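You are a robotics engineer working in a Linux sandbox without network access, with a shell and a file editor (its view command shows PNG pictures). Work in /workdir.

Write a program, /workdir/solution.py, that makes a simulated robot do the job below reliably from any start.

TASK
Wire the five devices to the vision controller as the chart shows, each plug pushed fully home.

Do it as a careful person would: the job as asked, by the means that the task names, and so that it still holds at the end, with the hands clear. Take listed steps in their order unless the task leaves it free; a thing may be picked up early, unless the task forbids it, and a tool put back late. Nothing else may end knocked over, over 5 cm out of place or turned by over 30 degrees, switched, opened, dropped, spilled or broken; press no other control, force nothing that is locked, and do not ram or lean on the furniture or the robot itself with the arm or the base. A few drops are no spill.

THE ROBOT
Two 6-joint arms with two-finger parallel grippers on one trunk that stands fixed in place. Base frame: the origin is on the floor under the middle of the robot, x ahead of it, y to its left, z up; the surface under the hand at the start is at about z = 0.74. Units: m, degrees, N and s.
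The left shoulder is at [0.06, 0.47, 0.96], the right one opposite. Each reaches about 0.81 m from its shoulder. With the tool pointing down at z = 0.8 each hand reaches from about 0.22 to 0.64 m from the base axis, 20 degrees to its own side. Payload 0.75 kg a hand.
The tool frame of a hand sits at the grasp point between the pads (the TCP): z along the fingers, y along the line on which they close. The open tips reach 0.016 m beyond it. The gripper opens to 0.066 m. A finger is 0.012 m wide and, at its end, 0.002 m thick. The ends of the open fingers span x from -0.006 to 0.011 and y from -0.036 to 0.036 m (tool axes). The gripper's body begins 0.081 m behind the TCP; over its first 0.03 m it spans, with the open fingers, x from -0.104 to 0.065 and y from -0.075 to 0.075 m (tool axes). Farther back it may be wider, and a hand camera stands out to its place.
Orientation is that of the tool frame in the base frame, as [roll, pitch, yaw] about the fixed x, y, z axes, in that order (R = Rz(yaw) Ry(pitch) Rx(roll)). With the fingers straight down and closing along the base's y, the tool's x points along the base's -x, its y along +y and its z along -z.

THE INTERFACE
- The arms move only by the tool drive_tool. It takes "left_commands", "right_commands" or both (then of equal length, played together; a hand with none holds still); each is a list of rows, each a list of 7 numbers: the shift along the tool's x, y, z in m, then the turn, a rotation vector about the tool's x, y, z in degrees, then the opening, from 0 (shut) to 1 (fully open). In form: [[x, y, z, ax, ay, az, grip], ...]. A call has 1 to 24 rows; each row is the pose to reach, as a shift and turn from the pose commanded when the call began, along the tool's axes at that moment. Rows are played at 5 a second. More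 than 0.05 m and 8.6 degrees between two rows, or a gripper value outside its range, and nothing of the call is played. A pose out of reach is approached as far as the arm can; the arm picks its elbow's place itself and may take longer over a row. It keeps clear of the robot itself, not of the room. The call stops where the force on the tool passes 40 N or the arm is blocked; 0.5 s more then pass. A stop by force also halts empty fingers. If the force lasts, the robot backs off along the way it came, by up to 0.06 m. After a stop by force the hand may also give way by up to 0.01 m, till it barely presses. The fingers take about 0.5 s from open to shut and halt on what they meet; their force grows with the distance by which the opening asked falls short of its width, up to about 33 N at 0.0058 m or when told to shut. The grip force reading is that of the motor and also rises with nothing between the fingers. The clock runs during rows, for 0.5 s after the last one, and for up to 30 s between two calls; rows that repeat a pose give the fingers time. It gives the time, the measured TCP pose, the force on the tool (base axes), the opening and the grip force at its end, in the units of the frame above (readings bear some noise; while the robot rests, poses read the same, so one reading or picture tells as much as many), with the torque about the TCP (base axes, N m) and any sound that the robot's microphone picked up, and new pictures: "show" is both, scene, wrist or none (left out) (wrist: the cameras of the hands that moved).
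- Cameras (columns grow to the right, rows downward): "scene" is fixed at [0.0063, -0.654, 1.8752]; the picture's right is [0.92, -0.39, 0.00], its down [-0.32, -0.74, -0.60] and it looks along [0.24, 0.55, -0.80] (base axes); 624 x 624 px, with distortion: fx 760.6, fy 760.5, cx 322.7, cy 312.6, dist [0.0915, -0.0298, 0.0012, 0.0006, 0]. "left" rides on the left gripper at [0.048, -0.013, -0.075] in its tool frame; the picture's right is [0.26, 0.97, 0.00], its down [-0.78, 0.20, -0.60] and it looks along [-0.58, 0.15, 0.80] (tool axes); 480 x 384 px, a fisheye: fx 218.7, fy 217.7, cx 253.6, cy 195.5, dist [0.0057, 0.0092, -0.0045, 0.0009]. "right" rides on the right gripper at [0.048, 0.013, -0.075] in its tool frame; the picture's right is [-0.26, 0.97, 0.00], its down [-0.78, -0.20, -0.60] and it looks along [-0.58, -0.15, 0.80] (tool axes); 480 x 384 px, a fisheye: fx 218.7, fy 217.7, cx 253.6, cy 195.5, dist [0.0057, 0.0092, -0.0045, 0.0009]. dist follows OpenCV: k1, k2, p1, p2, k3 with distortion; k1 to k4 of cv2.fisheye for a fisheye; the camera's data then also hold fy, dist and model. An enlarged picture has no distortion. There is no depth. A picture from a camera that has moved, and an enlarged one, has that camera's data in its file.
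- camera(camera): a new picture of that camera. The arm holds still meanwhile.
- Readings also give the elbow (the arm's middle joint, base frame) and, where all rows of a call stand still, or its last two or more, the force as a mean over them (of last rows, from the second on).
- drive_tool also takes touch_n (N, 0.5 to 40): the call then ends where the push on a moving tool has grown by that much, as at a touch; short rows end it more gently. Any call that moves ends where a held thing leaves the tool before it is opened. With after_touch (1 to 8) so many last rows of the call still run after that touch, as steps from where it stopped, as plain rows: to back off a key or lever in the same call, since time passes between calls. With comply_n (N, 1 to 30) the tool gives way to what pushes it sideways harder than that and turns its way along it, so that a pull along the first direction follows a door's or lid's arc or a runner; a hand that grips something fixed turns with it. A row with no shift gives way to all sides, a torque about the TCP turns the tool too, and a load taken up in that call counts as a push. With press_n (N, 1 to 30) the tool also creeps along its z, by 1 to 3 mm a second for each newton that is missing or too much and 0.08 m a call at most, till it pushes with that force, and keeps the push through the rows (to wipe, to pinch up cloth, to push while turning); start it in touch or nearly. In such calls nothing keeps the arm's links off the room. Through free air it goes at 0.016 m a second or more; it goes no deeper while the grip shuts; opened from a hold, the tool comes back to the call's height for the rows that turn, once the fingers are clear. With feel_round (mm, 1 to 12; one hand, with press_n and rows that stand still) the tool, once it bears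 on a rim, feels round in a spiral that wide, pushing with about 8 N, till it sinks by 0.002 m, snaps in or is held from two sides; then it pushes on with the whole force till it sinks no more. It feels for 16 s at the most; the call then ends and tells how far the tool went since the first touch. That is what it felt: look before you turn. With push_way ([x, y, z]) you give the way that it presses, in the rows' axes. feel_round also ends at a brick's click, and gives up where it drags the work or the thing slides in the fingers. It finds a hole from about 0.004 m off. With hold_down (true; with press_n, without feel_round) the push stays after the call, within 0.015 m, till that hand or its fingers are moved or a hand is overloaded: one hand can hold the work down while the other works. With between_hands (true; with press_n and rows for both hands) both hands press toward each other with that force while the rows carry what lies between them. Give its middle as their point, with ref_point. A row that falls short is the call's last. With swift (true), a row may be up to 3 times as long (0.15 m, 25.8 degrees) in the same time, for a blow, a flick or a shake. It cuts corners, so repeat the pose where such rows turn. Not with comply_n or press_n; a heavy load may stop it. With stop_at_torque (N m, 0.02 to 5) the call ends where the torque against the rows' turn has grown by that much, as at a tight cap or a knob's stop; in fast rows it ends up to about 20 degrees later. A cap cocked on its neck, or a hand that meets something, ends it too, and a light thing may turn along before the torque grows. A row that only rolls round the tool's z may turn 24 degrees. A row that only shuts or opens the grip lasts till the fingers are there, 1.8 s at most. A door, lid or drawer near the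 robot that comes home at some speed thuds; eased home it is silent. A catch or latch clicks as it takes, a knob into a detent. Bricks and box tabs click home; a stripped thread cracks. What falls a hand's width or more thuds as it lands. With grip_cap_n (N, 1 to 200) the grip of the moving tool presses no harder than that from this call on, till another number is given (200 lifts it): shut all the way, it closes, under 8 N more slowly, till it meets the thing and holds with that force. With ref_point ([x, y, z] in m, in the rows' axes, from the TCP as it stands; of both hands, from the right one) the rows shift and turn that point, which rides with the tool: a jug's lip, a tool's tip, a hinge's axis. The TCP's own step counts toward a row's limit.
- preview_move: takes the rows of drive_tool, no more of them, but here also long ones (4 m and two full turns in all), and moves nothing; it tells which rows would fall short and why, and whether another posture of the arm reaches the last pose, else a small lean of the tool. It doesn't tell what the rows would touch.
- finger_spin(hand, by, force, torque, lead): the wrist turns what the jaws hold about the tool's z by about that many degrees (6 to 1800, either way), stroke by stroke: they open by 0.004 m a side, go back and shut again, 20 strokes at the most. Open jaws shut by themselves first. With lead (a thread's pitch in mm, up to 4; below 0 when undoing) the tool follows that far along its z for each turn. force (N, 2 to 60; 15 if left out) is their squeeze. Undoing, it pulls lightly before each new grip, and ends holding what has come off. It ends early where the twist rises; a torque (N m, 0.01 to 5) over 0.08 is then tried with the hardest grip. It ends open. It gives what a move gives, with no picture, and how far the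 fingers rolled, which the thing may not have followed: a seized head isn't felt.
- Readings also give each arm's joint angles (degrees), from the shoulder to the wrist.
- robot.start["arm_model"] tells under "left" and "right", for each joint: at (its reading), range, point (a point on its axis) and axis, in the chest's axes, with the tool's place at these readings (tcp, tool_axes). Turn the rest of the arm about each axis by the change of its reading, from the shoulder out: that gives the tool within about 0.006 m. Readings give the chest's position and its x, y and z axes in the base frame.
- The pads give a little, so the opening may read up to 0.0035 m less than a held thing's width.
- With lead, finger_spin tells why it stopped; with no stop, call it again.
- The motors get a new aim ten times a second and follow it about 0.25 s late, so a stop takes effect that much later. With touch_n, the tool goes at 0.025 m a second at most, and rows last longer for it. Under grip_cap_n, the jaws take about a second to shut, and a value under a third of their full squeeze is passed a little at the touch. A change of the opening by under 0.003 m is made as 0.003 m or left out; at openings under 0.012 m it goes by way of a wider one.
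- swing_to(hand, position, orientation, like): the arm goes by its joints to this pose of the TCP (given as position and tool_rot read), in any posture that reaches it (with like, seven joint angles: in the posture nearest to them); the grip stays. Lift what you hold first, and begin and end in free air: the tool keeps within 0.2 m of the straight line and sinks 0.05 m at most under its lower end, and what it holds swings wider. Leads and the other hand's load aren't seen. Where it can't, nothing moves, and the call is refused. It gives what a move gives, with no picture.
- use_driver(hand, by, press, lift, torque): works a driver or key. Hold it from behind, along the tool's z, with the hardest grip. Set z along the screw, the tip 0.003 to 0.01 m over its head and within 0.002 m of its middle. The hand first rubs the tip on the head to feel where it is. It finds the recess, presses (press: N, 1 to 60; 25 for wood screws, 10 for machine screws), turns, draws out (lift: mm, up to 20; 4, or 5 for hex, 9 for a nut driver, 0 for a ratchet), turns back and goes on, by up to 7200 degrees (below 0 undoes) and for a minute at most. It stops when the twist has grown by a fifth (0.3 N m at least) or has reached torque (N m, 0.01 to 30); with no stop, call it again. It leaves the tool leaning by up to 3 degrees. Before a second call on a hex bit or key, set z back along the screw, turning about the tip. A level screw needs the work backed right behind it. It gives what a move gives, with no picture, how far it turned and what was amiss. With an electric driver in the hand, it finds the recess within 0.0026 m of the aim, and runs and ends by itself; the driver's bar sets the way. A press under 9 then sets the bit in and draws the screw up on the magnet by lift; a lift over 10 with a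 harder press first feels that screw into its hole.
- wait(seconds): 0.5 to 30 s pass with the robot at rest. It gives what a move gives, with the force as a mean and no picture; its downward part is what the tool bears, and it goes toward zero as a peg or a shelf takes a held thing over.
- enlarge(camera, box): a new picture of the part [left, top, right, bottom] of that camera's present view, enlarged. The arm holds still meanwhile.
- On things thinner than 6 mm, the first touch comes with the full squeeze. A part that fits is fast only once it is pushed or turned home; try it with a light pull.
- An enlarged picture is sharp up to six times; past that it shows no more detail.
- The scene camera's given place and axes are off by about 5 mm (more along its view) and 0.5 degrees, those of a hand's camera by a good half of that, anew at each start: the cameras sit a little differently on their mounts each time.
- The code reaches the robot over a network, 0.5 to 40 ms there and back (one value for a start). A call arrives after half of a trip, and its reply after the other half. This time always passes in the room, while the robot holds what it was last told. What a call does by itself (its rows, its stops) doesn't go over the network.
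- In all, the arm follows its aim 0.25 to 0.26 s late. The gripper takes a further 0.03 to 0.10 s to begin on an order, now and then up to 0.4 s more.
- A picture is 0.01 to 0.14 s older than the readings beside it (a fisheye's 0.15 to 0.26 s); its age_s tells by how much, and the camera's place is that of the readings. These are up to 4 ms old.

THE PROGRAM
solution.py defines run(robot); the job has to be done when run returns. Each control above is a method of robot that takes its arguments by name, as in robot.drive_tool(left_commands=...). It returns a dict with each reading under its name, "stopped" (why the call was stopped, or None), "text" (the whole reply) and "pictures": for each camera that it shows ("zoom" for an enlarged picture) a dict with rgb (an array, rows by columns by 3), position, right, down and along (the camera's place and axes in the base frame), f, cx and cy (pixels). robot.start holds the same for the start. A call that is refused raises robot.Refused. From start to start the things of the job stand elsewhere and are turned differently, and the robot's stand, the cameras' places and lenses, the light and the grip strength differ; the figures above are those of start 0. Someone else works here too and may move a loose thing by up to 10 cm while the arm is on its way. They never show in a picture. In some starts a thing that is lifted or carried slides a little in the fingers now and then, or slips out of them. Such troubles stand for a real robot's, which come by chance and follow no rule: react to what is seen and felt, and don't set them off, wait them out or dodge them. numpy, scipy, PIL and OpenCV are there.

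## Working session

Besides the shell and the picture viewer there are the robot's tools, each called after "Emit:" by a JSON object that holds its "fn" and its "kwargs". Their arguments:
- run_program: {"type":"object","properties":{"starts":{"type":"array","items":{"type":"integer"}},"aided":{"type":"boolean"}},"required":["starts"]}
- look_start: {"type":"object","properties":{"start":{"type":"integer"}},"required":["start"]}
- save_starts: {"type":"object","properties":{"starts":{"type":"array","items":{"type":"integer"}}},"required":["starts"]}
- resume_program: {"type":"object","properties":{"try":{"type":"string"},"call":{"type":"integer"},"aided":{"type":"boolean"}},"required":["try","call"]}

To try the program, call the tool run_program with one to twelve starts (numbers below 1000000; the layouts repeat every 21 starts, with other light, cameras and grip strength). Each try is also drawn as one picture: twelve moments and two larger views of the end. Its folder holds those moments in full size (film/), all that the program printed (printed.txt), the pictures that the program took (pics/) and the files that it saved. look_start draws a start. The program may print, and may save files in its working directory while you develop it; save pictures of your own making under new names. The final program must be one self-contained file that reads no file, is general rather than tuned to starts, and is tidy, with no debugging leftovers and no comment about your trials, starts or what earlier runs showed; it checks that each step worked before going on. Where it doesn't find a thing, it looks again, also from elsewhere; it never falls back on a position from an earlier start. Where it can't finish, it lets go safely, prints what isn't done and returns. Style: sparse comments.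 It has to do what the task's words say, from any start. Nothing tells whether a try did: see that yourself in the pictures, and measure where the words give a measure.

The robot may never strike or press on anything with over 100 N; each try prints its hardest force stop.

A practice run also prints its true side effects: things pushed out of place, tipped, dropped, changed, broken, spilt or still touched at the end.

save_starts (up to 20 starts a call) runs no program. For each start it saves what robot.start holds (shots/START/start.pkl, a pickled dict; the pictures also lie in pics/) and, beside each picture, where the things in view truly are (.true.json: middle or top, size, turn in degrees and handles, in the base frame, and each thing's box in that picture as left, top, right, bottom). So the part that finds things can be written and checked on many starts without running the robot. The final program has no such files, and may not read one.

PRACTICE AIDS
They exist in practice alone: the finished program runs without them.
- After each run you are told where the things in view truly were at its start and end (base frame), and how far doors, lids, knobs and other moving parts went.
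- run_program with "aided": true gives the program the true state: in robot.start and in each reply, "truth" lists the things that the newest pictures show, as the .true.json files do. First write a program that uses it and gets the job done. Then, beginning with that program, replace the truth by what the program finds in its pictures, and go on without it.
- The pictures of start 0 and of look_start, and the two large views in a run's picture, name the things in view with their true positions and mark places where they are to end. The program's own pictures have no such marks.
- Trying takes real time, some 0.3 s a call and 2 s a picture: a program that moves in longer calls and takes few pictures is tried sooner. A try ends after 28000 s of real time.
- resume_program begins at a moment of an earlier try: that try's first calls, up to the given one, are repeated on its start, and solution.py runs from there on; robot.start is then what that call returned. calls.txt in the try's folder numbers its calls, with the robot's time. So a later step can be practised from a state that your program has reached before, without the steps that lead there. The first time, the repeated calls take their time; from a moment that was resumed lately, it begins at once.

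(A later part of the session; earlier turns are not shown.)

```bash
cd /workdir; wc -l src/*; cat src/21_face.py src/40_space.py; head -c 1500 src/20_glyphs.py
```

```text
  152 src/10_geometry.py
   24 src/20_glyphs.py
  160 src/21_face.py
  192 src/30_plugs.py
   50 src/40_space.py
  178 src/50_arm.py
  167 src/60_cell.py
  140 src/65_table.py
  290 src/70_plugging.py
  325 src/80_job.py
 1678 total
# word: letter height, height over the socket, left edges of the letters, half size of the socket's outline (mm)
WORDS = {
    'NETWORK': (4.96, 18.16, (-18.28, -13.11, -8.67, -4.44, 2.68, 8.36, 13.52), (6.84, 4.89)),
    'CAMERA': (5.74, 18.16, (-18.1, -12.27, -5.92, 1.1, 6.59, 12.21), (6.84, 4.89)),
    'LIGHT': (7.63, 18.1, (-15.92, -9.25, -6.37, 2.4, 9.83), (3.59,)),
    'TRIGGER': (5.73, 18.19, (-18.59, -13.1, -7.26, -5.14, 1.2, 7.73, 13.25), (2.61,)),
    'READER': (6.03, 18.21, (-17.9, -11.59, -6.31, 0.46, 6.62, 12.47), (7.0, 3.17)),
    'MONITOR': (5.48, 18.05, (-17.94, -11.65, -5.23, 0.47, 2.2, 7.09, 13.32), (8.0, 3.15)),
    'VISIONCONTROLLER': (5.23, -23.93, (-39.66, -34.19, -32.36, -27.2, -25.31, -19.31, -12.08, -6.79, -0.8, 4.23,
                                        9.21, 14.3, 20.29, 24.85, 29.4, 34.39), ()),
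}
PORTS = {'NETWORK': 0.11, 'CAMERA': 0.066, 'LIGHT': 0.022, 'TRIGGER': -0.022, 'READER': -0.066, 'MONITOR': -0.11}
DEVICES = {'CAMERA': 0.375, 'LIGHT': 0.28, 'TRIGGER': 0.188, 'READER': -0.195, 'MONITOR': -0.33}
LABELS = [*PORTS.items(), *DEVICES.items(), ('VISIONCONTROLLER', 0.0)]
SOCKET_Z = 0.782
DOT = 0.1 * MM
drawn = {}


def lettering(word, blur):
    """The word and its socket's outline as an image centred on the socket, DOT to the pixel."""
    if (word, blur) in drawn:
        return drawn[word, blur]
    if blur:
        image = cv2.GaussianBlur(lettering(word, 0), (0, 0), blur)
    else:
        cap, z, edges, outline = WORDS[word]
        nx, nz = (250 if outline else 470), 320
        fine = np.zeros((4 * (2 * nz + 1), 4 * (2 * nx + 1)), np.uint8)
        for letter, x in zip(word, edges):
            loops = [np.array(s.split(), float).reshape(-1, 2) for s in GLYPHS[letter].split(',')]
            loops = [((p - [0, 30]) * cap / 60 + [x, -z]) * 10 + [nx + 0.375, nz + 0.375] for p in loops]
            cv2.fillPoly(fine, [np.round(p * 64).astype(np.int32) for p in loops], 255, cv2.LINE_8, 4)
        image = cv2.resize(fine.astype(np.float32) / 255, None, fx=0.25, fy=0.25, interpolation=cv2.INTER_AREA)
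        if outline:
            X, Z = np.meshgrid(np.arange(-nx, nx + 1) / 10, np.arange(-nz, nz + 1) / 10)
            d = np.hypot(X, Z) - outline[0] if len(outline) == 1 else np.maximum(abs(X) - outline[0], abs(Z) - outline[1])
            image += (0.65 * np.exp(-0.5 * (d / 0.25) ** 2)).astype(np.float32)
    drawn[word, blur] = image
    return image


def face_grid(y, z, ny, nz, step):
    Y, Z = np.meshgrid(y - np.arange(-ny, ny + 1) * step, z - np.arange(-nz, nz + 1) * step)
    return np.stack([0 * Y, Y, Z], -1)


def pattern(word, y, z, ny, nz, step, blur):
    image = lettering(word, round(1.3 ** round(np.log(blur / DOT) / np.log(1.3)), 2))
    uv = ((np.array(image.shape[::-1]) - 1) / 2 - face_grid(y, z, ny, nz, step)[..., 1:] / DOT).astype(np.float32)
    return cv2.remap(image, uv[..., 0], uv[..., 1], cv2.INTER_LINEAR)


def patches(word):
    z, outline = WORDS[word][1] * MM, WORDS[word][3]
    if not outline:
        return [(y * MM, z, 0.005, 0.0038) for y in range(-36, 37, 8)]
    socket = [(0, 0, 0.0055, 0.0055)] if len(outline) == 1 else [(y, 0, 0.0045, 0.007) for y in (-0.006, 0.006)]
    return [(y * MM, z, 0.0045, 0.0055) for y in range(-15, 16, 6)] + socket


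def match_patch(pic, rig, word, y0, patch, search):
    """Where a bit of lettering shows: its place on the rig, its ray, its spread and its score."""
    y, z, hy, hz = patch
    X = np.array([0, y0 + y, z])
    v = place(rig, X)
    if v[2] < 0.5 * np.linalg.norm(v) or v @ rig[:3, 0] < 0.35 * np.linalg.norm(v):
        return None
    uv = pic.project(place(rig, X + np.array([[0, 0, 0], [0, MM, 0], [0, 0, MM], [0, hy, hz], [0, -hy, hz],
                                              [0, hy, -hz], [0, -hy, -hz]])))
    pixel = MM / np.sqrt(np.linalg.norm(uv[1] - uv[0]) * np.linalg.norm(uv[2] - uv[0]))
    if not pic.inside(uv).all() or pixel > 0.9 * MM:
        return None
    step = max(0.15 * MM, 0.6 * pixel)
    ny, nz, n = int(hy / step), int(hz / step), int(search / step) + 2
    seen = pic.sample(place(rig, face_grid(X[1], z, ny + n, nz + n, step)))
    s = cv2.matchTemplate(seen, pattern(word, y, z, ny, nz, step, np.hypot(0.14 * MM, 1.1 * pixel)), cv2.TM_CCOEFF_NORMED)
    j, i = np.unravel_index(s.argmax(), s.shape)
    if min(i, j) == 0 or max(i, j) == 2 * n or s[j, i] < 0.78:
        return None
    s = s[j - 1:j + 2, i - 1:i + 2].astype(float)
    cross = (s[2, 2] + s[0, 0] - s[2, 0] - s[0, 2]) / 4
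    curve = -np.array([[s[1] @ [1, -2, 1], cross], [cross, s[:, 1] @ [1, -2, 1]]])
    if np.linalg.eigvalsh(curve)[0] < 1e-4:
        return None
    d = np.clip(np.linalg.solve(curve, np.array([s[1, 2] - s[1, 0], s[2, 1] - s[0, 1]]) / 2), -1, 1) + [i - n, j - n]
    sigma = max(0.04 * MM, 0.2 * pixel) * (1 + 8 * (1 - s[1, 1]))
    return np.r_[X, unit(place(rig, X - np.r_[0, d] * step)), sigma]


def match_face(pics, camera, search):
    rig, found = inv(camera), []
    for word, y0 in LABELS:
        for patch in patches(word):
            for pic in pics[::-1]:
                m = match_patch(pic, rig, word, y0, patch, search)
                if m is not None:
                    found.append(m)
                    break
    return np.array(found).reshape(-1, 7)


def face_error(camera, found):
    c, d = camera[:3, 3], found[:, 3:6] @ camera[:3, :3].T
    return (c - d * c[0] / d[:, :1] - found[:, :3])[:, 1:] / found[:, 6:]


def solve_face(guess, found, prior):
    """Robust camera pose from the matches, with the information that they give on it."""
    d = np.zeros(6)
    for scale in (100, 30, 10, 5, 3, 2, 2, 2, 2):
        camera = guess @ twist(d)
        e = face_error(camera, found)
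        w = np.repeat((1 + (e ** 2).sum(1) / scale ** 2) ** (-1.0 if scale > 3 else -2.0), 2)
        J = np.stack([(face_error(camera @ twist(k * 1e-6), found) - e).ravel() for k in np.eye(6)], 1) / 1e-6
        info = J.T @ (J * w[:, None])
        d -= np.linalg.solve(info + prior, J.T @ (w * e.ravel()) + prior @ d)
    return guess @ twist(d), info, found[np.linalg.norm(e, axis=1) < 3]


def fit_face(pics, guess, prior, searches=(0.004, 0.0012)):
    camera = guess
    for search in searches:
        found = match_face(pics, camera, search)
        if len(found) < 2:
            return guess, np.zeros((6, 6)), found[:0]
        camera, info, good = solve_face(guess, found, prior)
    return camera, info, good


def search_face(pic, guess):
    """The camera's pose on the rig from a guess that may be some centimetres and degrees off."""
    step, rig, c = 0.6 * MM, inv(guess), guess[:3, 3]
    way = guess[:3, :3] @ pic.rays(np.array(pic.gray.shape[::-1]) / 2)
    middle = np.array([0, *(c - c[0] * way / way[0])[1:]])
    kernel = np.ones((int(pic.f[0] * 0.025) | 1,) * 2, np.uint8)
    ground = cv2.morphologyEx(pic.gray, cv2.MORPH_OPEN, kernel)
    strokes = (np.minimum(pic.gray - ground, 90) * (ground < 130)).astype(np.float32)
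    grid = face_grid(0, 0, int(0.12 / step), int(0.08 / step), step)
    grain = np.random.default_rng(0).random(grid.shape[:2], np.float32) * 8
    shapes = {word: pattern(word, 0, 0.018, 35, 9, step, 0.6 * MM) for word in PORTS}
    hits = []
    for scale in np.exp(np.arange(-0.24, 0.25, 0.04)):
        for angle in np.arange(-9, 10, 3) * DEG:
            points = scale * place(turn(0, angle), grid) + middle
            seen = pic.sample(place(rig, points), strokes) + grain
            for word, shape in shapes.items():
                s = cv2.matchTemplate(seen, shape, cv2.TM_CCOEFF_NORMED)
                j, i = np.unravel_index(s.argmax(), s.shape)
                hits.append((s[j, i], word, scale, angle, points[j + 9, i + 35]))
    best = guess, np.zeros((6, 6)), []
    for _, word, scale, angle, X in sorted(hits, key=lambda h: -h[0])[:10]:
        for y in (y for name, y in LABELS if name == word and abs(y - X[1]) < 0.19):
            start = shift(0, y, 0.018) @ turn(0, -angle) @ frame(guess[:3, :3], (c - X) / scale)
            fit = fit_face([pic], start, spread(0.02, 0.2), (0.005, 0.003, 0.0012))
            if len(fit[2]) > len(best[2]):
                best = fit
        if len(best[2]) >= 20:
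            break
    return best


# ---------------------------------------------------------------- the hand's shape and the room it has

def fingers(width):
    one = np.array([[7.7, 0, 16.2], [7.7, 2, 16.2], [-2.1, 0, 15.8], [-2.1, 2, 15.8], [17.7, 4.4, -30], [17.7, 19.7, -30],
                    [-18.2, 4.4, -30], [-18.2, 18, -30]]) * MM + [0, width / 2 + 0.1 * MM, 0]
    return [one, one * [1, -1, 1]]


PAD = np.array([0.003, 0, 0.012])


def box_skin(low, high, step=12):
    axes = [np.linspace(a, b, int((b - a) / step) + 2) for a, b in zip(low, high)]
    X = np.stack(np.meshgrid(*axes), -1).reshape(-1, 3)
    return X[((X == low) | (X == high)).sum(1) >= 2] * MM


HOUSING = np.concatenate([box_skin(*b) for b in (
    ((-40, -75, -100), (27, 75, -75)), ((-122, -22, -137), (-68, 22, -93)), ((37, -25, -93), (60, 25, -70)),
    ((-45, -30, -135), (20, 30, -100)), ((-35, -35, -235), (35, 35, -135)))])
FINGER = np.concatenate([box_skin((-31, 4, -75), (26, 30, -46))] +
                        [fingers(0)[0][:4] * (1 - t) + fingers(0)[0][4:] * t for t in np.linspace(0, 1.3, 7)])
# boxes in the rig frame, mm
RIG_BOXES = np.array([
    ((0, -132, -45), (108, 132, 43)), ((0, -223, -45), (54, -167, 32)), ((0, -381, -45), (59, -279, 31)),
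    ((47, -418, 24), (88, -242, 83)), ((59, -418, 83), (88, -242, 112)), ((66, -418, 112), (88, -242, 137)),
    ((0, 350, -45), (49, 400, 31)), ((8, 358, 31), (41, 392, 68)), ((0, 242, -45), (73, 318, 44)),
    ((0, 166, -45), (44, 210, 31)), ((12, 164, 31), (29, 212, 74)), ((-4, -440, -45), (117, 430, -37)),
    ((127, -342, -45), (391, 342, 293))]) * MM
PLATFORM = np.array([((-1, -1, 0), (0.175, 1, 0.833))])


def hand_points(width):
    one = FINGER + [0, width / 2, 0]
    return np.concatenate([HOUSING, one, one * [1, -1, 1]])


def box_distance(X, boxes):
    d = np.maximum(boxes[:, 0] - X[:, None], X[:, None] - boxes[:, 1])
    return (np.linalg.norm(np.maximum(d, 0), axis=-1) + np.minimum(d.max(-1), 0)).min()


def ease(q):
    """How far a posture is from the joints' limits and from the stretched elbow and wrist, in radians."""
    if q is None:
        return -1.0
    low, high = np.array([-170, -95, 32, -160, 8, -170]) * DEG, np.array([170, 69, 172, 160, 124, 170]) * DEG
    return np.minimum(q - low, high - q).min()


# ---------------------------------------------------------------- the lettered faces of the rig
# Rig frame: origin on the controller's face at socket height, x into the face, y to the left.

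GLYPHS = {
    'A': '0 60 22 0 37 0 59 60 46 60 41 45 18 45 13 60, 29 10 21 35 38 35',
    'C': '30 -1 44 2 52 9 55 16 44 19 39 12 30 9 19 12 13 21 13 37 18 47 30 51 40 48 45 40 56 44 49 55 30 61 12 56 3 47 0 30 3 14 13 3',
    'D': '0 0 22 0 38 3 49 12 53 30 49 46 39 57 24 60 0 60, 13 10 24 10 35 13 40 22 40 37 35 47 24 50 13 50',
    'E': '0 0 47 0 47 10 13 10 13 25 45 25 45 34 13 34 13 50 49 50 49 60 0 60',
    'G': '31 -1 45 2 54 9 57 15 45 18 40 12 31 9 19 12 13 22 13 37 19 48 31 51 40 49 46 46 46 38 32 38 32 29 58 29 58 51 46 58 30 61 13 56 3 46 0 30 3 14 14 3',
    'H': '0 0 13 0 13 24 39 24 39 0 51 0 51 60 39 60 39 34 13 34 13 60 0 60',
    'I': '0 0 13 0 13 60 0 60',
    'K': '0 0 13 0 13 27 40 0 54 0 29 25 56 60 42 60 20 32 13 38 13 60 0 60',
    'L': '0 0 13 0 13 50 45 50 45 60 0 60',
    'M': '0 0 17 0 31 46 44 0 61 0 61 60 50 60 50 11 35 60 26 60 11 11 11 60 0 60',
    'N': '0 0 14 0 40 45 40 0 51 0 51 60 37 60 11 14 11 60 0 60',
    'O': '30 -1 47 3 57 13 61 30 57 46 46 57 30 61 14 57 3 46 0 30 3 13 14 3, 30 9 42 13 48 23 48 37 42 47 30 51 19 47 13 37 13 23 19 13',
    'R': '0 0 30 0 43 2 50 9 52 18 49 29 39 35 55 60 41 60 27 37 13 37 13 60 0 60, 13 10 29 10 37 12 39 18 37 25 29 27 13 27',
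    'S': '25 -1 41 2 49 14 37 16 33 10 25 8 16 11 14 16 18 21 40 27 49 35 50 46 43
```

```bash
cd /workdir; cat src/50_arm.py src/60_cell.py
```

```text
# ---------------------------------------------------------------- the arms

STIFFNESS = np.array([60.0, 265, 280, 75, 190, 30])


def jacobian(hand, q, point):
    """How a point of the tool moves with each joint."""
    return np.array([place(forward(hand, q + k * 1e-6), point) - place(forward(hand, q), point) for k in np.eye(6)]).T / 1e-6


def trail(hand, q, way):
    """How far the joints rest behind their command after going that way: sag, and friction that grows with the load."""
    elbow, wrist, tool = links(hand, q)
    outward = turn(2, q[0])[:3, 0]
    moment = np.cross(place(tool, [0, 0, -0.106]) - wrist[:3, 3], [0, 0, -1])
    at_elbow = moment @ elbow[:3, 1] + 1.22 * (wrist - elbow)[:3, 3] @ outward
    at_shoulder = at_elbow + 1.85 * (elbow[:3, 3] - shoulder(hand)) @ outward
    load = np.array([0, at_shoulder, at_elbow, moment @ wrist[:3, 2], moment @ wrist[:3, 1], 0])
    friction = np.array([0.106, 0.122, 0.305, 0.092, 0.145, 0.16]) + np.abs(load) * [0, 0.97, 0.19, 0, 0, 0]
    return (way * friction - load * [0, 1.55, 1.3, 5.0, 2.9, 0]) * DEG


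def sweep(hand, q0, q1, step):
    """Postures from q0 to q1, no farther apart than a row may be."""
    n = int(np.abs(q1 - q0).max() / (7 * DEG)) + 1
    while True:
        path = [q0 + (q1 - q0) * i / n for i in range(n + 1)]
        poses = [forward(hand, q) for q in path]
        d = np.array([untwist(inv(A) @ B) for A, B in zip(poses, poses[1:])])
        over = max(np.linalg.norm(d[:, :3], axis=1).max() / step, np.linalg.norm(d[:, 3:], axis=1).max() / (7 * DEG))
        if over <= 1:
            return path[1:]
        n = int(n * over) + 1


class Arm:
    """One arm. Poses are those of the true tool; the readings differ from them by calibrated joint offsets."""

    def __init__(self, cell, hand):
        self.cell, self.hand = cell, hand
        self.offsets, self.bias, self.fix, self.outlook = np.zeros(6), np.zeros(6), np.eye(4), np.eye(4)
        start = cell.robot.start
        self.note(start)
        self.command, self.opening, self.adrift, self.parked = self.read, self.width, True, False
        self.lens = Picture(start['pictures'][hand])
        self.mount = self.rated_mount = inv(self.read) @ self.lens.pose
        self.wood = np.array([200.0, 165, 125])

    def note(self, reply):
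        h = self.hand
        self.width, self.force = reply[h + '_width'], np.array(reply[h + '_contact_force'])
        self.q = np.radians(np.delete(reply[h + '_joint angles'], 2)) * np.where([1, 0, 0, 1, 0, 1], -SIDE[h], 1)
        self.reading(frame(Rotation.from_euler('xyz', reply[h + '_tool_rot'], degrees=True).as_matrix(), reply[h + '_position']))

    def reading(self, T):
        self.read, q = T, joints(self.hand, T)
        if q is not None and np.abs(q - self.q).max() < 5 * DEG:
            self.q = q

    def model(self, q, offsets=None):
        return forward(self.hand, q + (self.offsets if offsets is None else offsets))

    @property
    def pose(self):
        return self.fix @ self.model(self.q)

    @property
    def camera(self):
        return self.pose @ self.mount

    def posture(self, T):
        """The readings at which the true tool is at T."""
        q = joints(self.hand, inv(self.fix) @ T)
        return None if q is None else q - self.offsets

    def play(self, poses, opening=None, **options):
        self.opening = self.opening if opening is None else opening
        self.parked, grip = False, float(np.clip(self.opening / 0.066, 0, 1))
        for i in range(0, len(poses), 24):
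            steps = [untwist(inv(self.command) @ T) * np.repeat([1, 1 / DEG], 3) for T in poses[i:i + 24]]
            reply = self.cell.call('drive_tool', **{self.hand + '_commands': [[*map(float, s), grip] for s in steps]}, **options)
            self.command = poses[i:i + 24][-1]
            if reply['stopped'] or any('out of reach' in key for key in reply):
                log('STOP', self.hand, reply['stopped'], [(k, v) for k, v in reply.items() if 'out of reach' in k])  #D
                self.drift()
                return False
        return True

    def drift(self):
        """After a stop the command is only known to be one at which the arm rests where it is."""
        self.command, self.adrift = forward(self.hand, self.q + trail(self.hand, self.q, 0)), True

    def follow(self, postures, hold=1, step=0.03, torque=0.0, way=None, learn=0.6, **options):
        """Goes through the postures, commanded ahead by what the joints trail and by what a load bends them."""
        start = joints(self.hand, self.command)
        corners, last = [self.q if start is None else start], self.q
        self.bias = self.bias * min(1, np.exp(0.2 - np.abs(postures[-1] - last).max() / (15 * DEG)))
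        for q in postures:
            going = np.clip((q - last) / (0.03 * DEG), -1, 1) if way is None else way
            corners.append(q + self.bias + trail(self.hand, q, going) + torque / STIFFNESS)
            last = q
        path = [q for a, b in zip(corners, corners[1:]) for q in sweep(self.hand, a, b, step)]
        done = self.play([forward(self.hand, q) for q in path + path[-1:] * hold], **options)
        if done and np.linalg.norm((self.read - forward(self.hand, last))[:3, 3]) < 8 * MM:
            self.bias = np.clip(self.bias + learn * (last - self.q), -DEG, DEG)
        return done

    def run_up(self, start, T):
        """Comes to T from about start with every joint running one way, so that friction acts alike each time."""
        first, goal = self.posture(start), self.posture(T)
        if first is None or goal is None:
            return None
        way = np.where(goal < first, -1, 1)
        first = goal - way * np.maximum(np.abs(goal - first), 0.5 * DEG)
        self.follow([first, first, goal], step=0.006, learn=0.9)
        return way

    def move(self, *poses, **options):
        postures = [self.posture(T) for T in poses]
        return all(q is not None for q in postures) and self.follow(postures, **options)

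    def grip(self, opening, rows=1):
        return self.play([self.command] * rows, opening)

    def anchor(self):
        """Sets the command outright, since a stop leaves it unknown."""
        q = joints(self.hand, self.command)
        if self.adrift and q is not None:
            angles = Rotation.from_matrix(self.command[:3, :3]).as_euler('xyz', degrees=True)
            like = np.insert(np.degrees(q) * np.where([1, 0, 0, 1, 0, 1], -SIDE[self.hand], 1), 2, 0)
            try:
                self.cell.call('swing_to', hand=self.hand, position=self.command[:3, 3].tolist(),
                               orientation=angles.tolist(), like=like.tolist())
                self.adrift = False
            except self.cell.robot.Refused:
                log('REFUSED swing')  #D
                pass

    def look(self, at=None, size=120):
        """The whole fisheye picture, or an enlarged one round a point of the room."""
        if at is None:
            pic = Picture(self.cell.call('camera', camera=self.hand)['pictures'][self.hand])
        else:
            middle, size = self.lens.project(place(inv(self.camera), at)), np.array(size)
            corner = np.clip(middle - size / 2, 0, np.array(self.lens.gray.shape[::-1]) - size).astype(int)
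            box = [int(v) for v in (*corner, *(corner + size))]
            pic = Picture(self.cell.call('enlarge', camera=self.hand, box=box)['pictures']['zoom'])
        self.reading(pic.pose @ inv(self.rated_mount))
        return pic

    def finger_covers(self, pic):
        return [hull(pic, inv(self.mount), finger)[1] for finger in fingers(self.width)]

    def find_mount(self, pic):
        """Where the camera sits on the hand, from the fingertips' outline against the table."""
        def outline(T):
            X, uv, normal, part = silhouette(pic, T, fingers(self.width), spacing=4 if pic.fisheye else 8)
            keep = X[:, 2] > -0.022
            return X[keep], uv[keep], normal[keep], part[keep]

        self.wood = wood_colour(pic, self.wood)
        best = 0, None
        for guess in (self.mount, self.rated_mount):
            T, _, share = fit_outline(pic, inv(guess), spread(0.004, 0.3 * DEG), outline, lambda v: likeness(v, 'dark', self.wood),
                                      (12, 8, 5, 3, 3) if pic.fisheye else (24, 16, 8, 4, 3))
            best = max(best, (share, inv(T)), key=lambda b: b[0])
        if best[0] > 0.5:
            self.mount = best[1]
        log('mount', self.hand, best[0], inv(self.rated_mount) @ self.mount, self.wood)  #D
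        return best[0]


def wood_colour(pic, default):
    r, g, b = pic.rgb[::4, ::4].reshape(-1, 3).T.astype(float)
    wood = (r > 90) & (r > 1.05 * g) & (r < 1.45 * g) & (g > 1.05 * b) & (g < 1.7 * b)
    return np.median([r[wood], g[wood], b[wood]], axis=1) if wood.mean() > 0.08 else default


# ---------------------------------------------------------------- the work cell

class Cell:
    """Both arms, the rig's place and the calibration that ties them together."""

    def __init__(self, robot):
        self.robot, self.heard = robot, ''
        self.arms = {h: Arm(self, h) for h in HANDS}
        self.views, self.seated = [], {}
        self.rig = shift(0.52, 0, SOCKET_Z)

    def call(self, name, **arguments):
        reply = getattr(self.robot, name)(**arguments)
        self.heard += str(reply.get('heard') or '')
        if reply.get('heard'): log('HEARD', reply['heard'])  #D
        if 'left_position' in reply:
            for arm in self.arms.values():
                arm.note(reply)
        return reply

    def remember(self, arm, camera, info):
        slack = np.linalg.inv(spread(0.8 * MM, 0.2 * DEG))
        weight = np.linalg.inv(np.linalg.inv(info + spread(1, 10)) * 0.15 + slack)
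        self.views.append((arm, arm.q.copy(), camera, inv(arm.mount), np.linalg.cholesky(weight).T))

    def calibrate(self):
        """Fits the rig's place and both arms' joint offsets to all views of the lettering."""
        def rig_at(x):
            return shift(x[0], x[1], SOCKET_Z) @ turn(2, x[2])

        def errors(x):
            rig = rig_at(x)
            return np.array([L @ untwist(inv(rig @ camera) @ arm.model(q, x[3 + 6 * HANDS.index(arm.hand):][:6]) @ inv(back))
                             for arm, q, camera, back, L in self.views])

        usual = np.r_[0.52, np.zeros(14)]
        prior = 1 / np.r_[0.05, 0.1, 3 * DEG, np.tile([1.2, 0.8, 0.8, 3, 3, 3], 2) * DEG] ** 2
        x = np.r_[self.rig[:2, 3], heading(self.rig), *(self.arms[h].offsets for h in HANDS)]
        for i in range(4):
            e = errors(x)
            w = np.repeat(1 / (1 + (e ** 2).sum(1) / 30) if i > 1 else np.ones(len(e)), 6)
            if i in (0, 1):
                J = np.stack([(errors(x + k * 1e-6) - e).ravel() for k in np.eye(15)], 1) / 1e-6
            x -= np.linalg.solve(J.T @ (J * w[:, None]) + np.diag(prior), J.T @ (w * e.ravel()) + prior * (x - usual))
        self.rig = rig_at(x)
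        for i, h in enumerate(HANDS):
            self.arms[h].offsets, self.arms[h].fix = x[3 + 6 * i:][:6], np.eye(4)
        return np.linalg.norm(errors(x), axis=1)

    def room(self, T, width):
        """The hand's least distance from the rig and the plugs in it."""
        plugs = [((-0.038, y - 0.009, -0.006), (0, y + 0.009, 0.006)) for y in self.seated]
        return box_distance(place(inv(self.rig) @ T, hand_points(width)), np.array([*RIG_BOXES, *plugs]))

    def socket(self, y):
        return self.rig @ shift(0, y)

    def reaches(self, arm, T, width, clear=0.004):
        """Whether the hand can stand at T; the robot keeps its own guess of the hand off the platform too."""
        q = arm.posture(T)
        if ease(q) <= 0:
            return False
        X = hand_points(width)
        return (place(T, X)[:, 2].min() > TABLE - 0.003 and self.room(T, width) > clear
                and box_distance(place(T, X), PLATFORM) > 0.005 + clear
                and box_distance(place(forward(arm.hand, q), X), PLATFORM) > 0.009 + clear)

    def travel(self, arm, T, opening=None, height=0.83, step=0.04):
        """Takes the tool to T over whatever stands between, with the other arm out of the way."""
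        for other in self.arms.values():
            if other is not arm:
                self.park(other)
        return self.carry(arm, T, opening, height, step)

    def carry(self, arm, T, opening, height, step):
        def raised(q, z):
            q = q.copy()
            for _ in range(3):
                tool = arm.model(q)
                q[1] -= max(0, z - tool[2, 3]) / np.linalg.norm((tool[:3, 3] - shoulder(arm.hand))[:2])
            return q

        goal, width = arm.posture(T), max(arm.opening, arm.width, opening or 0)
        if goal is None:
            return False
        for z in height + np.array([0, 0.02, 0.04, 0.07, 0.1, 0.14, 0.18]):
            corners = [raised(arm.q, z), raised(goal, z), goal]
            way = [arm.model(q) for q in sweep(arm.hand, *corners[:2], 0.025)]
            if all(A[2, 3] > height - 0.015 and self.room(A, width) > 0.012
                   and box_distance(place(A, hand_points(width)), PLATFORM) > 0.02 for A in way):
                break
        if arm.adrift:
            arm.follow(corners[:1], hold=0, step=step)
            arm.anchor()
        corners = [q for q, before in zip(corners, [arm.q] + corners) if np.abs(q - before).max() > 0.3 * DEG]
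        return arm.follow(corners or [goal], step=step, opening=opening)

    def park(self, arm):
        """Raises the hand out of the other's way, to where its camera overlooks its half of the table."""
        if not arm.parked:
            s = SIDE[arm.hand]
            arm.fix = np.eye(4)
            T = shift(0.335, 0.22 * s, 1.17) @ tool_axes(0, -15 * DEG * s)
            if not self.carry(arm, T, None, 0.86, 0.048):
                self.carry(arm, T, None, 0.9, 0.048)
            arm.grip(0)
            arm.parked = True

    def find_outlook(self, arm):
        """Corrects the parked camera's pose by the controller's lettering."""
        self.park(arm)
        y = -0.05 * SIDE[arm.hand]
        pics = [arm.look(place(self.rig, [0, v, 0.005]), 80) for v in (0, y)]
        guess = inv(self.rig) @ arm.camera
        start, _, good = search_face(pics[0], guess)
        found = np.concatenate([good, match_face(pics[1:], start, 0.003)]) if len(good) >= 8 else []
        if len(found):
            camera, _, good = solve_face(guess, found, spread(0.002, 1.5 * DEG))
            arm.outlook = self.rig @ camera @ inv(guess) @ inv(self.rig)
            log('outlook', arm.hand, len(found), len(good), inv(guess) @ camera)  #D
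        for pic in pics: show('outlook', pic)  #D

    def sight(self, arm, y, wide=False):
        """Looks at the lettering round y on the rig and adds the view to the calibration."""
        pics = [arm.look(place(self.rig, [0, y, 0.005]), 200)]
        guess = inv(self.rig) @ arm.camera
        camera, info, good = fit_face(pics, guess, spread(0.02, 0.1), (0.008, 0.003, 0.0012))
        if wide or len(good) < 8:
            camera, info, good = max((camera, info, good), search_face(pics[0], guess), key=lambda f: len(f[2]))
            camera, info, good = fit_face(pics, camera, spread(0.02, 0.1), (0.002, 0.0012))
        log('sight', arm.hand, y, len(good), inv(guess) @ camera)  #D
        if len(good) < (16 if wide else 7):
            return False
        self.remember(arm, camera, info)
        self.calibrate()
        return True

    def set_up(self):
        """Finds each camera's place on its hand, the rig's place and the arms' offsets."""
        for arm in self.arms.values():
            arm.find_mount(arm.lens)
            for x, y in ((0.36, 0.36), (0.3, 0.45), (0.4, 0.25)):
                self.carry(arm, shift(x, y * SIDE[arm.hand], 0.98) @ tool_axes(-15 * DEG), 0.066, 0.95, 0.048)
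                if arm.find_mount(arm.look(arm.pose[:3, 3], 200)) > 0.75:
                    break
        if not all(self.survey_rig(arm) for arm in self.arms.values()):
            return False
        for arm in self.arms.values():
            self.find_outlook(arm)
        return True

    def survey_rig(self, arm):
        s = SIDE[arm.hand]
        for x, y, z in ((0.38, 0.06, 0.9), (0.4, -0.02, 0.89), (0.38, 0.12, 0.89), (0.42, 0.04, 0.87)):
            self.travel(arm, shift(x, y * s, z) @ tool_axes(55 * DEG, -15 * DEG * s), step=0.048)
            if self.sight(arm, np.clip(-self.rig[1, 3], -0.06, 0.06), wide=True):
                break
        else:
            return False
        for y, aside, pitch, yaw in ((0.066, 0.0, 30, 0), (0.11, -0.05, 25, 35), (0.19, 0.08, 20, -40), (0.3, 0.0, 20, 0)):
            T = self.rig @ shift(-0.08, (y + aside) * s, 0.06) @ tool_axes(pitch * DEG, yaw * DEG * s)
            if self.reaches(arm, T, 0.066) and self.travel(arm, T):
                self.sight(arm, min((v for _, v in LABELS), key=lambda v: abs(v - y * s)))
        log('rig', lie(self.rig), [a.offsets / DEG for a in self.arms.values()], self.calibrate())  #D
        return True
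```

```bash
cd /workdir; cat src/65_table.py src/70_plugging.py
```

```text
# ---------------------------------------------------------------- leads on the table

CORD_RADIUS, CORD_STEP = 2.3 * MM, 5 * MM
CORD_Z = TABLE + CORD_RADIUS
EDGE = 0.17


class View:
    """A hand camera's picture, placed in the room."""

    def __init__(self, arm, pic, rig):
        fix = arm.outlook if arm.parked else np.eye(4)
        self.pic, self.camera, self.rig = pic, fix @ arm.camera, rig
        self.eye, self.back = self.camera[:3, 3], inv(self.camera)
        rows, columns = pic.gray.shape
        ground = self.ground(np.stack(np.meshgrid(np.arange(0, columns, 4), np.arange(0, rows, 4)), -1))
        self.low, self.high = ground.min((0, 1))[:2], ground.max((0, 1))[:2]
        table = (place(inv(rig), ground)[..., 0] < -0.006) & (ground[..., 0] > EDGE)
        table = cv2.resize(table.astype(np.float32), (columns, rows))
        self.open = np.ones((rows, columns), np.float32)
        self.paint(self.open, fix @ arm.pose, fingers(arm.width), 1)
        self.colours = {colour: likeness(pic.rgb, colour, arm.wood).astype(np.float32) for colour in KINDS}
        pale_blue = likeness(pic.rgb, 'pale blue', arm.wood).astype(np.float32) * table
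        self.colours['blue'] = np.maximum(self.colours['blue'], pale_blue)
        self.colours['white'] *= table * (1 - cv2.dilate(self.colours['blue'], np.ones((5, 5), np.uint8)))

    def pixels(self, X):
        return self.pic.project(place(self.back, X))

    def ground(self, uv, z=TABLE):
        rays = self.pic.rays(uv) @ self.camera[:3, :3].T
        return self.eye + rays * ((z - self.eye[2]) / np.minimum(rays[..., 2:], -0.2))

    def read(self, image, X):
        uv = self.pixels(X).astype(np.float32)
        return cv2.remap(image, uv[..., 0], uv[..., 1], cv2.INTER_LINEAR)

    def paint(self, image, T, solids, margin):
        for solid in solids:
            if place(self.back @ T, solid)[:, 2].min() > 0.01:
                outline = np.int32(hull(self.pic, self.back @ T, solid)[1])
                cv2.fillConvexPoly(image, outline, 0)
                cv2.polylines(image, [outline], True, 0, 2 * margin + 1)

    def clutter(self, end):
        """How much each pixel looks like a lead, leaving out this plug and its own cord."""
        kind, colours = end.kind, dict(self.colours)
        own, white = colours[kind.colour].copy(), colours['white'].copy()
        per_mm = self.pic.f[0] * MM / np.linalg.norm(end.plug[:3, 3] - self.eye)
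        margin = int(1 + 1.5 * per_mm)
        colours['white'], colours[kind.colour] = white, own
        self.paint(own, end.plug, [kind.body, kind.sleeve, kind.stub, kind.pin], margin)
        self.paint(white, end.plug, [kind.pin], margin)
        for F in end.cord:
            self.paint(own, F, [CORD.body], margin)
        size = 1 + int(1.5 * per_mm)
        return cv2.morphologyEx(np.max(list(colours.values()), 0), cv2.MORPH_OPEN, np.ones((size, size), np.uint8))

    def plugs(self, kind, seats, low=(EDGE, -0.7), high=(0.62, 0.7)):
        """The plugs of this kind that lie on the table: (score, pose), best first."""
        low, high = np.maximum(low, self.low), np.minimum(high, self.high)
        if (high - low).min() < 0.02:
            return []
        z, found, image = TABLE + kind.height / 2, [], self.colours[kind.colour].copy()
        for S in seats:
            self.paint(image, S, [kind.body, kind.sleeve], 3)
        grid = table_grid(low, high, MM, z)
        colour = self.read(image, grid) * (place(inv(self.rig), grid)[..., 0] < 0.005)
        depth = cv2.distanceTransform((colour > 0.5).astype(np.uint8), cv2.DIST_L2, 5) * MM
        for _ in range(5):
            j, i = np.unravel_index(depth.argmax(), depth.shape)
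            if depth[j, i] < 4.6 * MM:
                break
            cv2.circle(depth, (int(i), int(j)), 19, 0, -1)
            near = table_grid(grid[j, i] - 0.056, grid[j, i] + 0.0565, MM, z)
            lies = best_lie(self.read(image, near), near, kind, self.eye)
            top = max(score for score, _ in lies)
            lies = [(score + self.tail(kind, P), P) for score, P in lies if score > top - 0.15]
            score, P = max(lies, key=lambda lie: lie[0])
            if score > 0.5:
                found.append((score, P))
        return distinct(found, kind)

    def tail(self, kind, P):
        """A small bonus for a cord that leaves the plug's rear."""
        fan = table_grid((-0.026, -0.008), (-0.011, 0.0085), 0.002, -0.002) - [kind.length, 0, 0]
        return 0.15 * (self.read(self.colours[kind.colour], place(P, fan)).max(0).mean() - 1)


def look_up(views, images, X, unseen=0.0):
    """Values at these points from the first of the views that shows each."""
    values = np.full(X.shape[:-1], unseen, np.float32)
    for view, image in list(zip(views, images))[::-1]:
        values = np.where(view.read(view.open, X) > 0.9, view.read(image, X), values)
    return values


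def distinct(found, kind):
    found = sorted(found, key=lambda f: -f[0])
    return [f for i, f in enumerate(found) if all(apart(f[1], g[1], kind) > 0.014 for g in found[:i])]


def trace(views, colour, start, angle, length=0.9, beneath=0.0):
    """Frames along a cord from a point and a heading on, for so far beneath other leads; their x points back."""
    turns, ahead = np.arange(-36, 37, 4) * DEG, np.arange(3, 38, 2) * MM
    own, others = [view.colours[colour] for view in views], [np.max(list(view.colours.values()), 0) for view in views]
    points, shown = [np.r_[start[:2], CORD_Z]], 1
    for _ in range(int(length / CORD_STEP)):
        ways = np.c_[np.cos(angle + turns), np.sin(angle + turns), 0 * turns]
        X = points[-1] + ways[:, None] * ahead[:, None]
        seen = look_up(views, own, X)
        score = np.maximum(seen[:, :10].mean(1), 0.6 * seen[:, 9:].mean(1) - 0.5 * turns ** 2)
        hidden = score.max() < 0.25 and (len(points) - shown) * CORD_STEP < beneath
        if hidden:
            score = 0.4 * look_up(views, others, X)[:, :10].mean(1) + score
        score = np.convolve(score, [0.25, 0.5, 0.25], 'same') - 0.25 * turns ** 2
        if score.max() < 0.22:
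            break
        weights = np.maximum(score - score.max() + 0.08, 0) * (np.abs(turns - turns[score.argmax()]) < 17 * DEG)
        angle += weights @ turns / weights.sum()
        points.append(points[-1] + CORD_STEP * np.array([np.cos(angle), np.sin(angle), 0]))
        shown = shown if hidden else len(points)
    ways = [points[max(i - 2, 0)] - points[min(i + 2, shown - 1)] for i in range(shown)]
    return [frame(None, p) @ turn(2, np.arctan2(w[1], w[0])) for p, w in zip(points[1:], ways[1:])]


class End:
    """A loose end of a lead: its plug, or where its cord goes out of sight, and the cord from there on."""

    def __init__(self, kind, views, plug, cord=None):
        self.kind, self.views, self.plug, self.seen = kind, views, plug, cord is None
        if self.seen:
            cord = trace(views, kind.colour, place(plug, [-kind.length - 0.004, 0, 0]), heading(plug) + np.pi, 0.3, 0.1)
        self.cord = cord
        self.images = [view.clutter(self) for view in views]

    def clutter(self, X, unseen=0.0):
        return look_up(self.views, self.images, X, unseen).mean()


# ---------------------------------------------------------------- finding, picking and laying plugs

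HOVER = 0.05
SPARE = 0.009
ROLL = 33 * DEG


def grasp(shape, pitch, lean=0.0, back=0.016):
    """The tool's pose in the frame of a plug or a cord that lies on the table."""
    T = shift(-back) @ tool_axes(pitch, 0, lean) @ frame(None, -PAD)
    lowest = place(T, np.concatenate(fingers(shape.width + SPARE * (shape is not CORD))))[:, 2].min()
    return shift(z=max(0, 0.5 * MM - shape.height / 2 - lowest)) @ T


def strain(q):
    return 10.0 if ease(q) <= 0 else 2 * np.exp(-ease(q) / (8 * DEG))


def squared(held):
    """The pose that the closing pads give a plug: midway between them and square to them."""
    x = unit(held[:3, 0] * [1, 0, 1])
    y = np.array([0, np.sign(held[1, 1]), 0])
    return frame(np.c_[x, y, np.cross(x, y)], held[:3, 3] * [1, 0, 1])


def fit_plug(arm, pic, kind, P, prior, reaches):
    """A plug's pose from its outline, and the share of the outline that was seen."""
    T, _, share = fit_outline(pic, inv(arm.camera) @ P, prior, plug_outline(pic, kind, arm.finger_covers(pic)),
                              lambda v: likeness(v, kind.colour, arm.wood), reaches)
    show(kind.colour, pic, (T, [kind.body, kind.sleeve, kind.pin]), (inv(arm.mount), fingers(arm.width)))  #D
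    return arm.camera @ T, share


class Handle:
    """A place to take a loose end by: its plug, `back` behind the front and `lift` higher than usual, or its cord."""

    def __init__(self, end, at, shape, back=0.0, lift=0.0, along=0.0):
        self.end, self.at, self.shape, self.back, self.lift, self.along = end, at, shape, back, lift, along
        self.point = place(at, [-back, 0, lift])

    def tool(self, pitch, lean):
        return shift(z=self.lift) @ grasp(self.shape, pitch, lean, self.back)

    def share(self, low, high, half, z):
        return self.end.clutter(place(self.at, table_grid((low, -half), (high, half + 1e-4), half / 8, z - self.at[2, 3])))

    def hindrance(self, heights):
        """The share of the fingers' way down that other leads take up, which may hang at these heights."""
        low, high, half = -self.back - 0.008, -self.back + 0.008, self.shape.width / 2
        levels = [(half - MM, TABLE + self.shape.height)] + [(half + 0.007, z) for z in heights]
        if self.lift:
            return max(self.share(low, high, *level) for level in levels)
        strand = any(abs(i * CORD_STEP - self.along) > 0.03 and np.linalg.norm((F[:3, 3] - self.point)[:2]) < half + 0.011
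                     for i, F in enumerate(self.end.cord))
        return max(0.15 * strand, *(self.share(low, high, *level) for level in levels + [(half + 0.007, CORD_Z)]))

    def covered(self):
        """Whether something lies across the plug ahead of the fingers."""
        return self.shape is CORD or self.share(-self.back, self.shape.tip, 0.004, TABLE + self.shape.height) > 0.06


class Bench(Cell):
    """The loose ends on the table."""

    def __init__(self, robot):
        super().__init__(robot)
        self.failed, self.rolled, self.steps = [], [], dict.fromkeys(KINDS, 0)

    def seats(self, kind):
        return [self.socket(y) for y, k in self.seated.items() if k is kind]

    def overlook(self, y, opening=0.0):
        for arm in self.arms.values():
            self.park(arm)
            if opening:
                arm.grip(opening, rows=2)
        return [View(arm, arm.look([0.33, y * SIDE[arm.hand], TABLE], (210, 180)), self.rig) for arm in self.arms.values()]

    def loose_ends(self, kind):
        """Looks over the table for the ends of this lead that aren't plugged in."""
        seats, views, found = self.seats(kind), [], []
        for y, opening in ((0.17, 0), (0.42, 0.066)):
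            for view in self.overlook(y, opening):
                views.append(view)
                found += [(score - 0.3 * abs(P[1, 3] - view.eye[1]), P, view) for score, P in view.plugs(kind, seats)]
            found = distinct(found, kind)[:2 - len(seats)]
            if sum(f[0] > 0.6 for f in found) == 2 - len(seats):
                break
        ends = [End(kind, sorted(views, key=lambda v: v is not view), P) for _, P, view in found]
        if len(ends) + len(seats) < 2:
            ends += self.hidden_end(kind, views, [end.plug for end in ends] + seats)
        show_table(self, views, ends)  #D
        log('ends', kind.colour, *['%.2f' % f[0] for f in found], *[(e.seen, fmt(lie(e.plug)[[0, 1, 5]]), len(e.cord)) for e in ends])  #D
        return ends

    def hidden_end(self, kind, views, plugs):
        """Follows the cord from a known plug, or else from where it shows best, to where it goes out of sight."""
        if plugs:
            boot = place(plugs[0], [-kind.length - 0.006, 0, 0])
            views = sorted(views, key=lambda v: abs(v.eye[1] - boot[1]))
            starts = [(views[0].ground(views[0].pixels(boot), CORD_Z), heading(plugs[0]) + np.pi)]
        else:
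            grid = table_grid((0.2, -0.6), (self.rig[0, 3] - 0.02, 0.6), 2 * MM, CORD_Z)
            seen = cv2.blur(look_up(views, [view.colours[kind.colour] for view in views], grid), (3, 3))
            starts = [(grid[np.unravel_index(seen.argmax(), seen.shape)], a) for a in np.arange(6) * 60 * DEG]
        cord = max((trace(views, kind.colour, *start, kind.reach) for start in starts), key=len)
        cord = [F @ turn(2, np.pi) for F in cord[::-1]]
        return [End(kind, views, cord[0], cord)] if len(cord) > 12 else []

    def handles(self, end):
        """The places by which this end can be taken, each with a cost."""
        kind, handles = end.kind, []
        if end.seen and not self.on_its_side(end):
            handles += [(cost, Handle(end, level(end.plug), kind, back * MM, lift * MM))
                        for cost, back, lift in ((0, 16, 0), (0.6, 21, 0), (1, 11, 0), (1.5, 16, 5), (2, 23, 5), (2, 9, 5))]
        for i in range(3, min(len(end.cord), 70), 2):
            handles += [(3 + 0.12 * i + k / 3, Handle(end, end.cord[i] @ turn(2, k * np.pi), CORD, along=i * CORD_STEP)) for k in (0, 1)]
        costs = []
        for cost, handle in handles:
            hindrance = self.hindrance(handle)
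            misses = [np.linalg.norm(handle.point - point) for shape, point in self.failed if shape is handle.shape]
            handle.clear = hindrance < 0.06 and not any(d < 0.004 for d in misses)
            costs.append((cost + 40 * hindrance + 2 * (hindrance > 0.06) + sum(3 * (d < 0.004) + 1.0 * (d < 0.02) for d in misses), handle))
        return sorted(costs, key=lambda c: c[0])

    def hindrance(self, handle):
        """How much is in the fingers' way, counting cords that hang down from their sockets."""
        x, y, _ = place(inv(self.rig), handle.point)
        hanging = 0.045 * ramp(x, -0.19, -0.06) * any(abs(y - seat) < 0.03 - 0.5 * x for seat in self.seated)
        return handle.hindrance(TABLE + np.arange(0.012, hanging, 0.008))

    def is_free(self, handle):
        """Whether to risk this handle; the more tries have failed about there, the less it takes."""
        tries = sum(np.linalg.norm(handle.point - point) < 0.1 for _, point in self.failed)
        log('hindrance', handle.back, self.hindrance(handle), tries)  #D
        return self.hindrance(handle) < 0.08 + 0.02 * max(0, tries - 3)

    def on_its_side(self, end):
        return end.seen and any(apart(end.plug, P, end.kind) < 0.006 for P in self.rolled)

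    def can_pick(self, arm, T, width):
        return all(self.reaches(arm, shift(z=z) @ T, width + SPARE) for z in (0, HOVER))

    def easiest(self, handle, choices):
        """Of these choices (cost, arm, pitch, lean, ...), the cheapest with which the handle can be reached."""
        options = []
        for cost, arm, pitch, lean, *rest in choices:
            T = handle.at @ handle.tool(pitch, lean)
            q = arm.posture(T)
            if ease(q) > 0:
                options.append((cost + strain(q), T, arm, pitch, lean, *rest))
        options.sort(key=lambda o: o[0])
        return next(((o[0], *o[2:]) for o in options if self.can_pick(o[2], o[1], handle.shape.width)), None)

    def find_plug(self, arm, view, handle):
        """The handle as it shows from just above, if the plug is still there, upright and clear."""
        kind, P = handle.end.kind, handle.at
        middle = place(P, kind.middle)[:2]
        found = [Q for _, Q in view.plugs(kind, self.seats(kind), middle - 0.035, middle + 0.035)
                 if apart(P, Q, kind) < 0.025 and abs(wrap(heading(Q) - heading(P))) < 35 * DEG]
        if not found:
            show('none', view.pic)  #D
            return None
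        P, share = fit_plug(arm, view.pic, kind, found[0], spread((0.005, 0.005, 0.003), np.array([3, 5, 10]) * DEG), (16, 8, 5, 3, 3))
        log('inspect', kind.colour, share, lie(P), lie(inv(handle.at) @ P))  #D
        end = End(kind, [view], P)
        for back in (handle.back, 0.016, 0.021):
            seen = Handle(end, level(P), kind, back, handle.lift)
            if self.is_free(seen):
                return seen
        show('blocked', view.pic, mask=end.images[0])  #D
        return None

    def find_cord(self, views, handle):
        """The handle as it shows from two places just above, if the cord is still there and clear."""
        kind, across = handle.end.kind, np.arange(-4, 4.1, 0.5) * MM
        profile = np.where(np.abs(across) < CORD_RADIUS, 1 / 9, -0.5 / 8)
        line = np.stack(np.meshgrid(np.arange(-10, 11, 5) * MM, across, 0.0, indexing='ij'), -1).reshape(-1, 3)
        ys, zs = np.meshgrid(np.arange(-20, 20.1, 0.5) * MM, np.arange(-6, 40) * MM)
        spots, best = np.c_[0 * ys.ravel(), ys.ravel(), zs.ravel()], (0.3, None)
        for yaw in np.arange(-40, 41, 5) * DEG:
            X = place(handle.at, spots[:, None] + place(turn(2, yaw), line))
            score = sum(view.read(view.colours[kind.colour], X).reshape(len(spots), 5, -1).mean(1) @ profile for view in views) / 2
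            score -= 10 * np.abs(spots[:, 1]) + 3 * np.abs(spots[:, 2]) + 0.2 * abs(yaw)
            if score.max() > best[0] and score.max() > 0.45:
                best = score.max(), handle.at @ frame(None, spots[score.argmax()]) @ turn(2, yaw)
        F = best[1]
        if F is None:
            show('nocord', views[0].pic)  #D
            return None
        log('cord', best[0], lie(inv(handle.at) @ F))  #D
        show('cord', views[0].pic, (views[0].back @ F, [CORD.body]))  #D
        piece = [F @ shift(x) for x in np.arange(-3, 4) * CORD_STEP]
        seen = Handle(End(kind, views[:1], F @ shift(0.2), piece), F, CORD, along=0.015)
        return seen if self.is_free(seen) else None

    def pick(self, arm, handle, pitch, lean):
        """Takes hold of the handle; returns it as it was found and its frame in the tool, or None."""
        kind, shape = handle.end.kind, handle.shape
        above = shift(z=HOVER) @ handle.at @ handle.tool(pitch, lean)
        if not any(self.travel(arm, above, shape.width + SPARE, step=0.048) for _ in range(2)):
            return None
        view = View(arm, arm.look(handle.point, 160), self.rig)
        if shape is CORD:
            for aside in np.array([0.028, -0.028]) * -SIDE[arm.hand]:
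                if self.reaches(arm, above @ shift(0, aside), shape.width + SPARE):
                    arm.move(above @ shift(0, aside))
                    break
            seen = self.find_cord([view, View(arm, arm.look(handle.point, 160), self.rig)], handle)
        else:
            seen = self.find_plug(arm, view, handle)
        if seen is None:
            return None
        F, G = seen.at, seen.tool(pitch, lean)
        if not self.reaches(arm, shift(z=max(0, (handle.at - F)[2, 3])) @ F @ G, shape.width + SPARE, 0):
            log('cannot reach')  #D
            return None
        arm.move(shift(z=0.016) @ F @ G, step=0.02)
        if shape is CORD:
            G = shift(z=-2 * MM) @ G
        else:
            pic = arm.look(place(F, kind.middle), 120)
            F, share = fit_plug(arm, pic, kind, seen.end.plug, spread(0.003, np.array([3, 4, 5]) * DEG), (16, 8, 5, 3, 3))
            log('close', share, lie(F))  #D
            keep('close', arm, pic, kind, F)  #D
            if share < 0.4:
                return None
        arm.move(level(F) @ G, step=0.008, learn=0)
        log('down', lie(arm.pose)[:3] - lie(level(F) @ G)[:3], arm.force)  #D
        held = squared(inv(arm.pose) @ F)
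        if (arm.pose - level(F) @ G)[2, 3] < 0.005:
            arm.grip(0, rows=3)
            log('grip', arm.width * 1000)  #D
            if kind.colour == 'green' and shape is kind and arm.width < kind.width - 1.65 * MM or kind.height - 0.003 < arm.width < kind.width - 0.004 and shape is kind:
                self.rolled.append(handle.end.plug)
                log('ROLLED')  #D
            elif shape.width - 0.0033 < arm.width < shape.width + 0.002:
                return seen, held
        show('badgrip', arm.look(handle.point, 120))  #D
        self.let_go(arm, shape)
        return None

    def let_go(self, arm, shape):
        arm.grip(max(arm.width, shape.width) + SPARE, rows=2)
        arm.move(shift(z=0.03) @ arm.pose @ shift(z=-0.015), step=0.015, hold=0, learn=0)

    def resting_place(self, arm, handle, held, takers):
        """Where to lay a held end so that it stays put, lies free, and a hand that serves its socket can take it."""
        end, kind = handle.end, handle.end.kind
        P, behind = level(end.plug), int((handle.along + 0.16) / CORD_STEP)
        anchor = end.cord[behind][:3, 3] if behind < len(end.cord) else place(P, [-handle.along - 0.19, 0, 0])
        drawn, tether = P[:3, 3] - anchor, kind.reach - handle.along - 0.06
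        if not end.seen:
            tether = (len(end.cord) * CORD_STEP - handle.along) - 0.02
        footprint = table_grid((-0.04, -0.02), (0.013, 0.0201), 0.002, CORD_Z - P[2, 3])
        side = SIDE[min(takers, key=lambda t: t[0])[1].hand]
        places = []
        for X in table_grid((0.27, -0.36), (self.rig[0, 3] - 0.1, 0.361), 0.015, P[2, 3]).reshape(-1, 3):
            way, far = X - anchor, np.linalg.norm(X - P[:3, 3])
            swing = wrap(np.arctan2(way[1], way[0]) - np.arctan2(drawn[1], drawn[0]))
            cost = 3 * far + 0.7 * abs(swing) + 15 * max(0, np.linalg.norm(drawn) - np.linalg.norm(way)) + 20 * max(0, 0.08 - side * X[1])
            if far > 0.03:
                places += [(cost + 0.7 * abs(a), X, heading(P) + swing + a) for a in np.array([0, -20, 20]) * DEG]
        best = np.inf, None
        for cost, X, yaw in sorted(places, key=lambda p: p[0]):
            if cost > best[0]:
                break
            Z = frame(None, X) @ turn(2, yaw)
            F = Z @ inv(P) @ handle.at
            T = F @ inv(held)
            cost += strain(arm.posture(T)) / 2
            if cost > min(best[0], 14) or any(np.linalg.norm((F - S)[:3, 3]) > tether for S in self.seats(kind)):
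                continue
            cost += 30 * end.clutter(place(Z, footprint), 0.1)
            for a in (-15 * DEG, 15 * DEG):
                if cost < best[0]:
                    cost += min(strain(taker.posture(Z @ turn(2, a) @ grasp(kind, pitch))) for _, taker, pitch, *_ in takers[:3]) / 3
            if cost < best[0] and self.can_pick(arm, T, handle.shape.width):
                best = cost, T
        return best

    def lay(self, arm, shape, T):
        """Lays what the hand holds down with the tool at T."""
        self.travel(arm, shift(z=0.025) @ T, step=0.025)
        log('lay', lie(T), arm.width * 1000)  #D
        if arm.width > 0.001:
            arm.move(shift(z=MM) @ T, step=0.008, learn=0)
        self.let_go(arm, shape)
```

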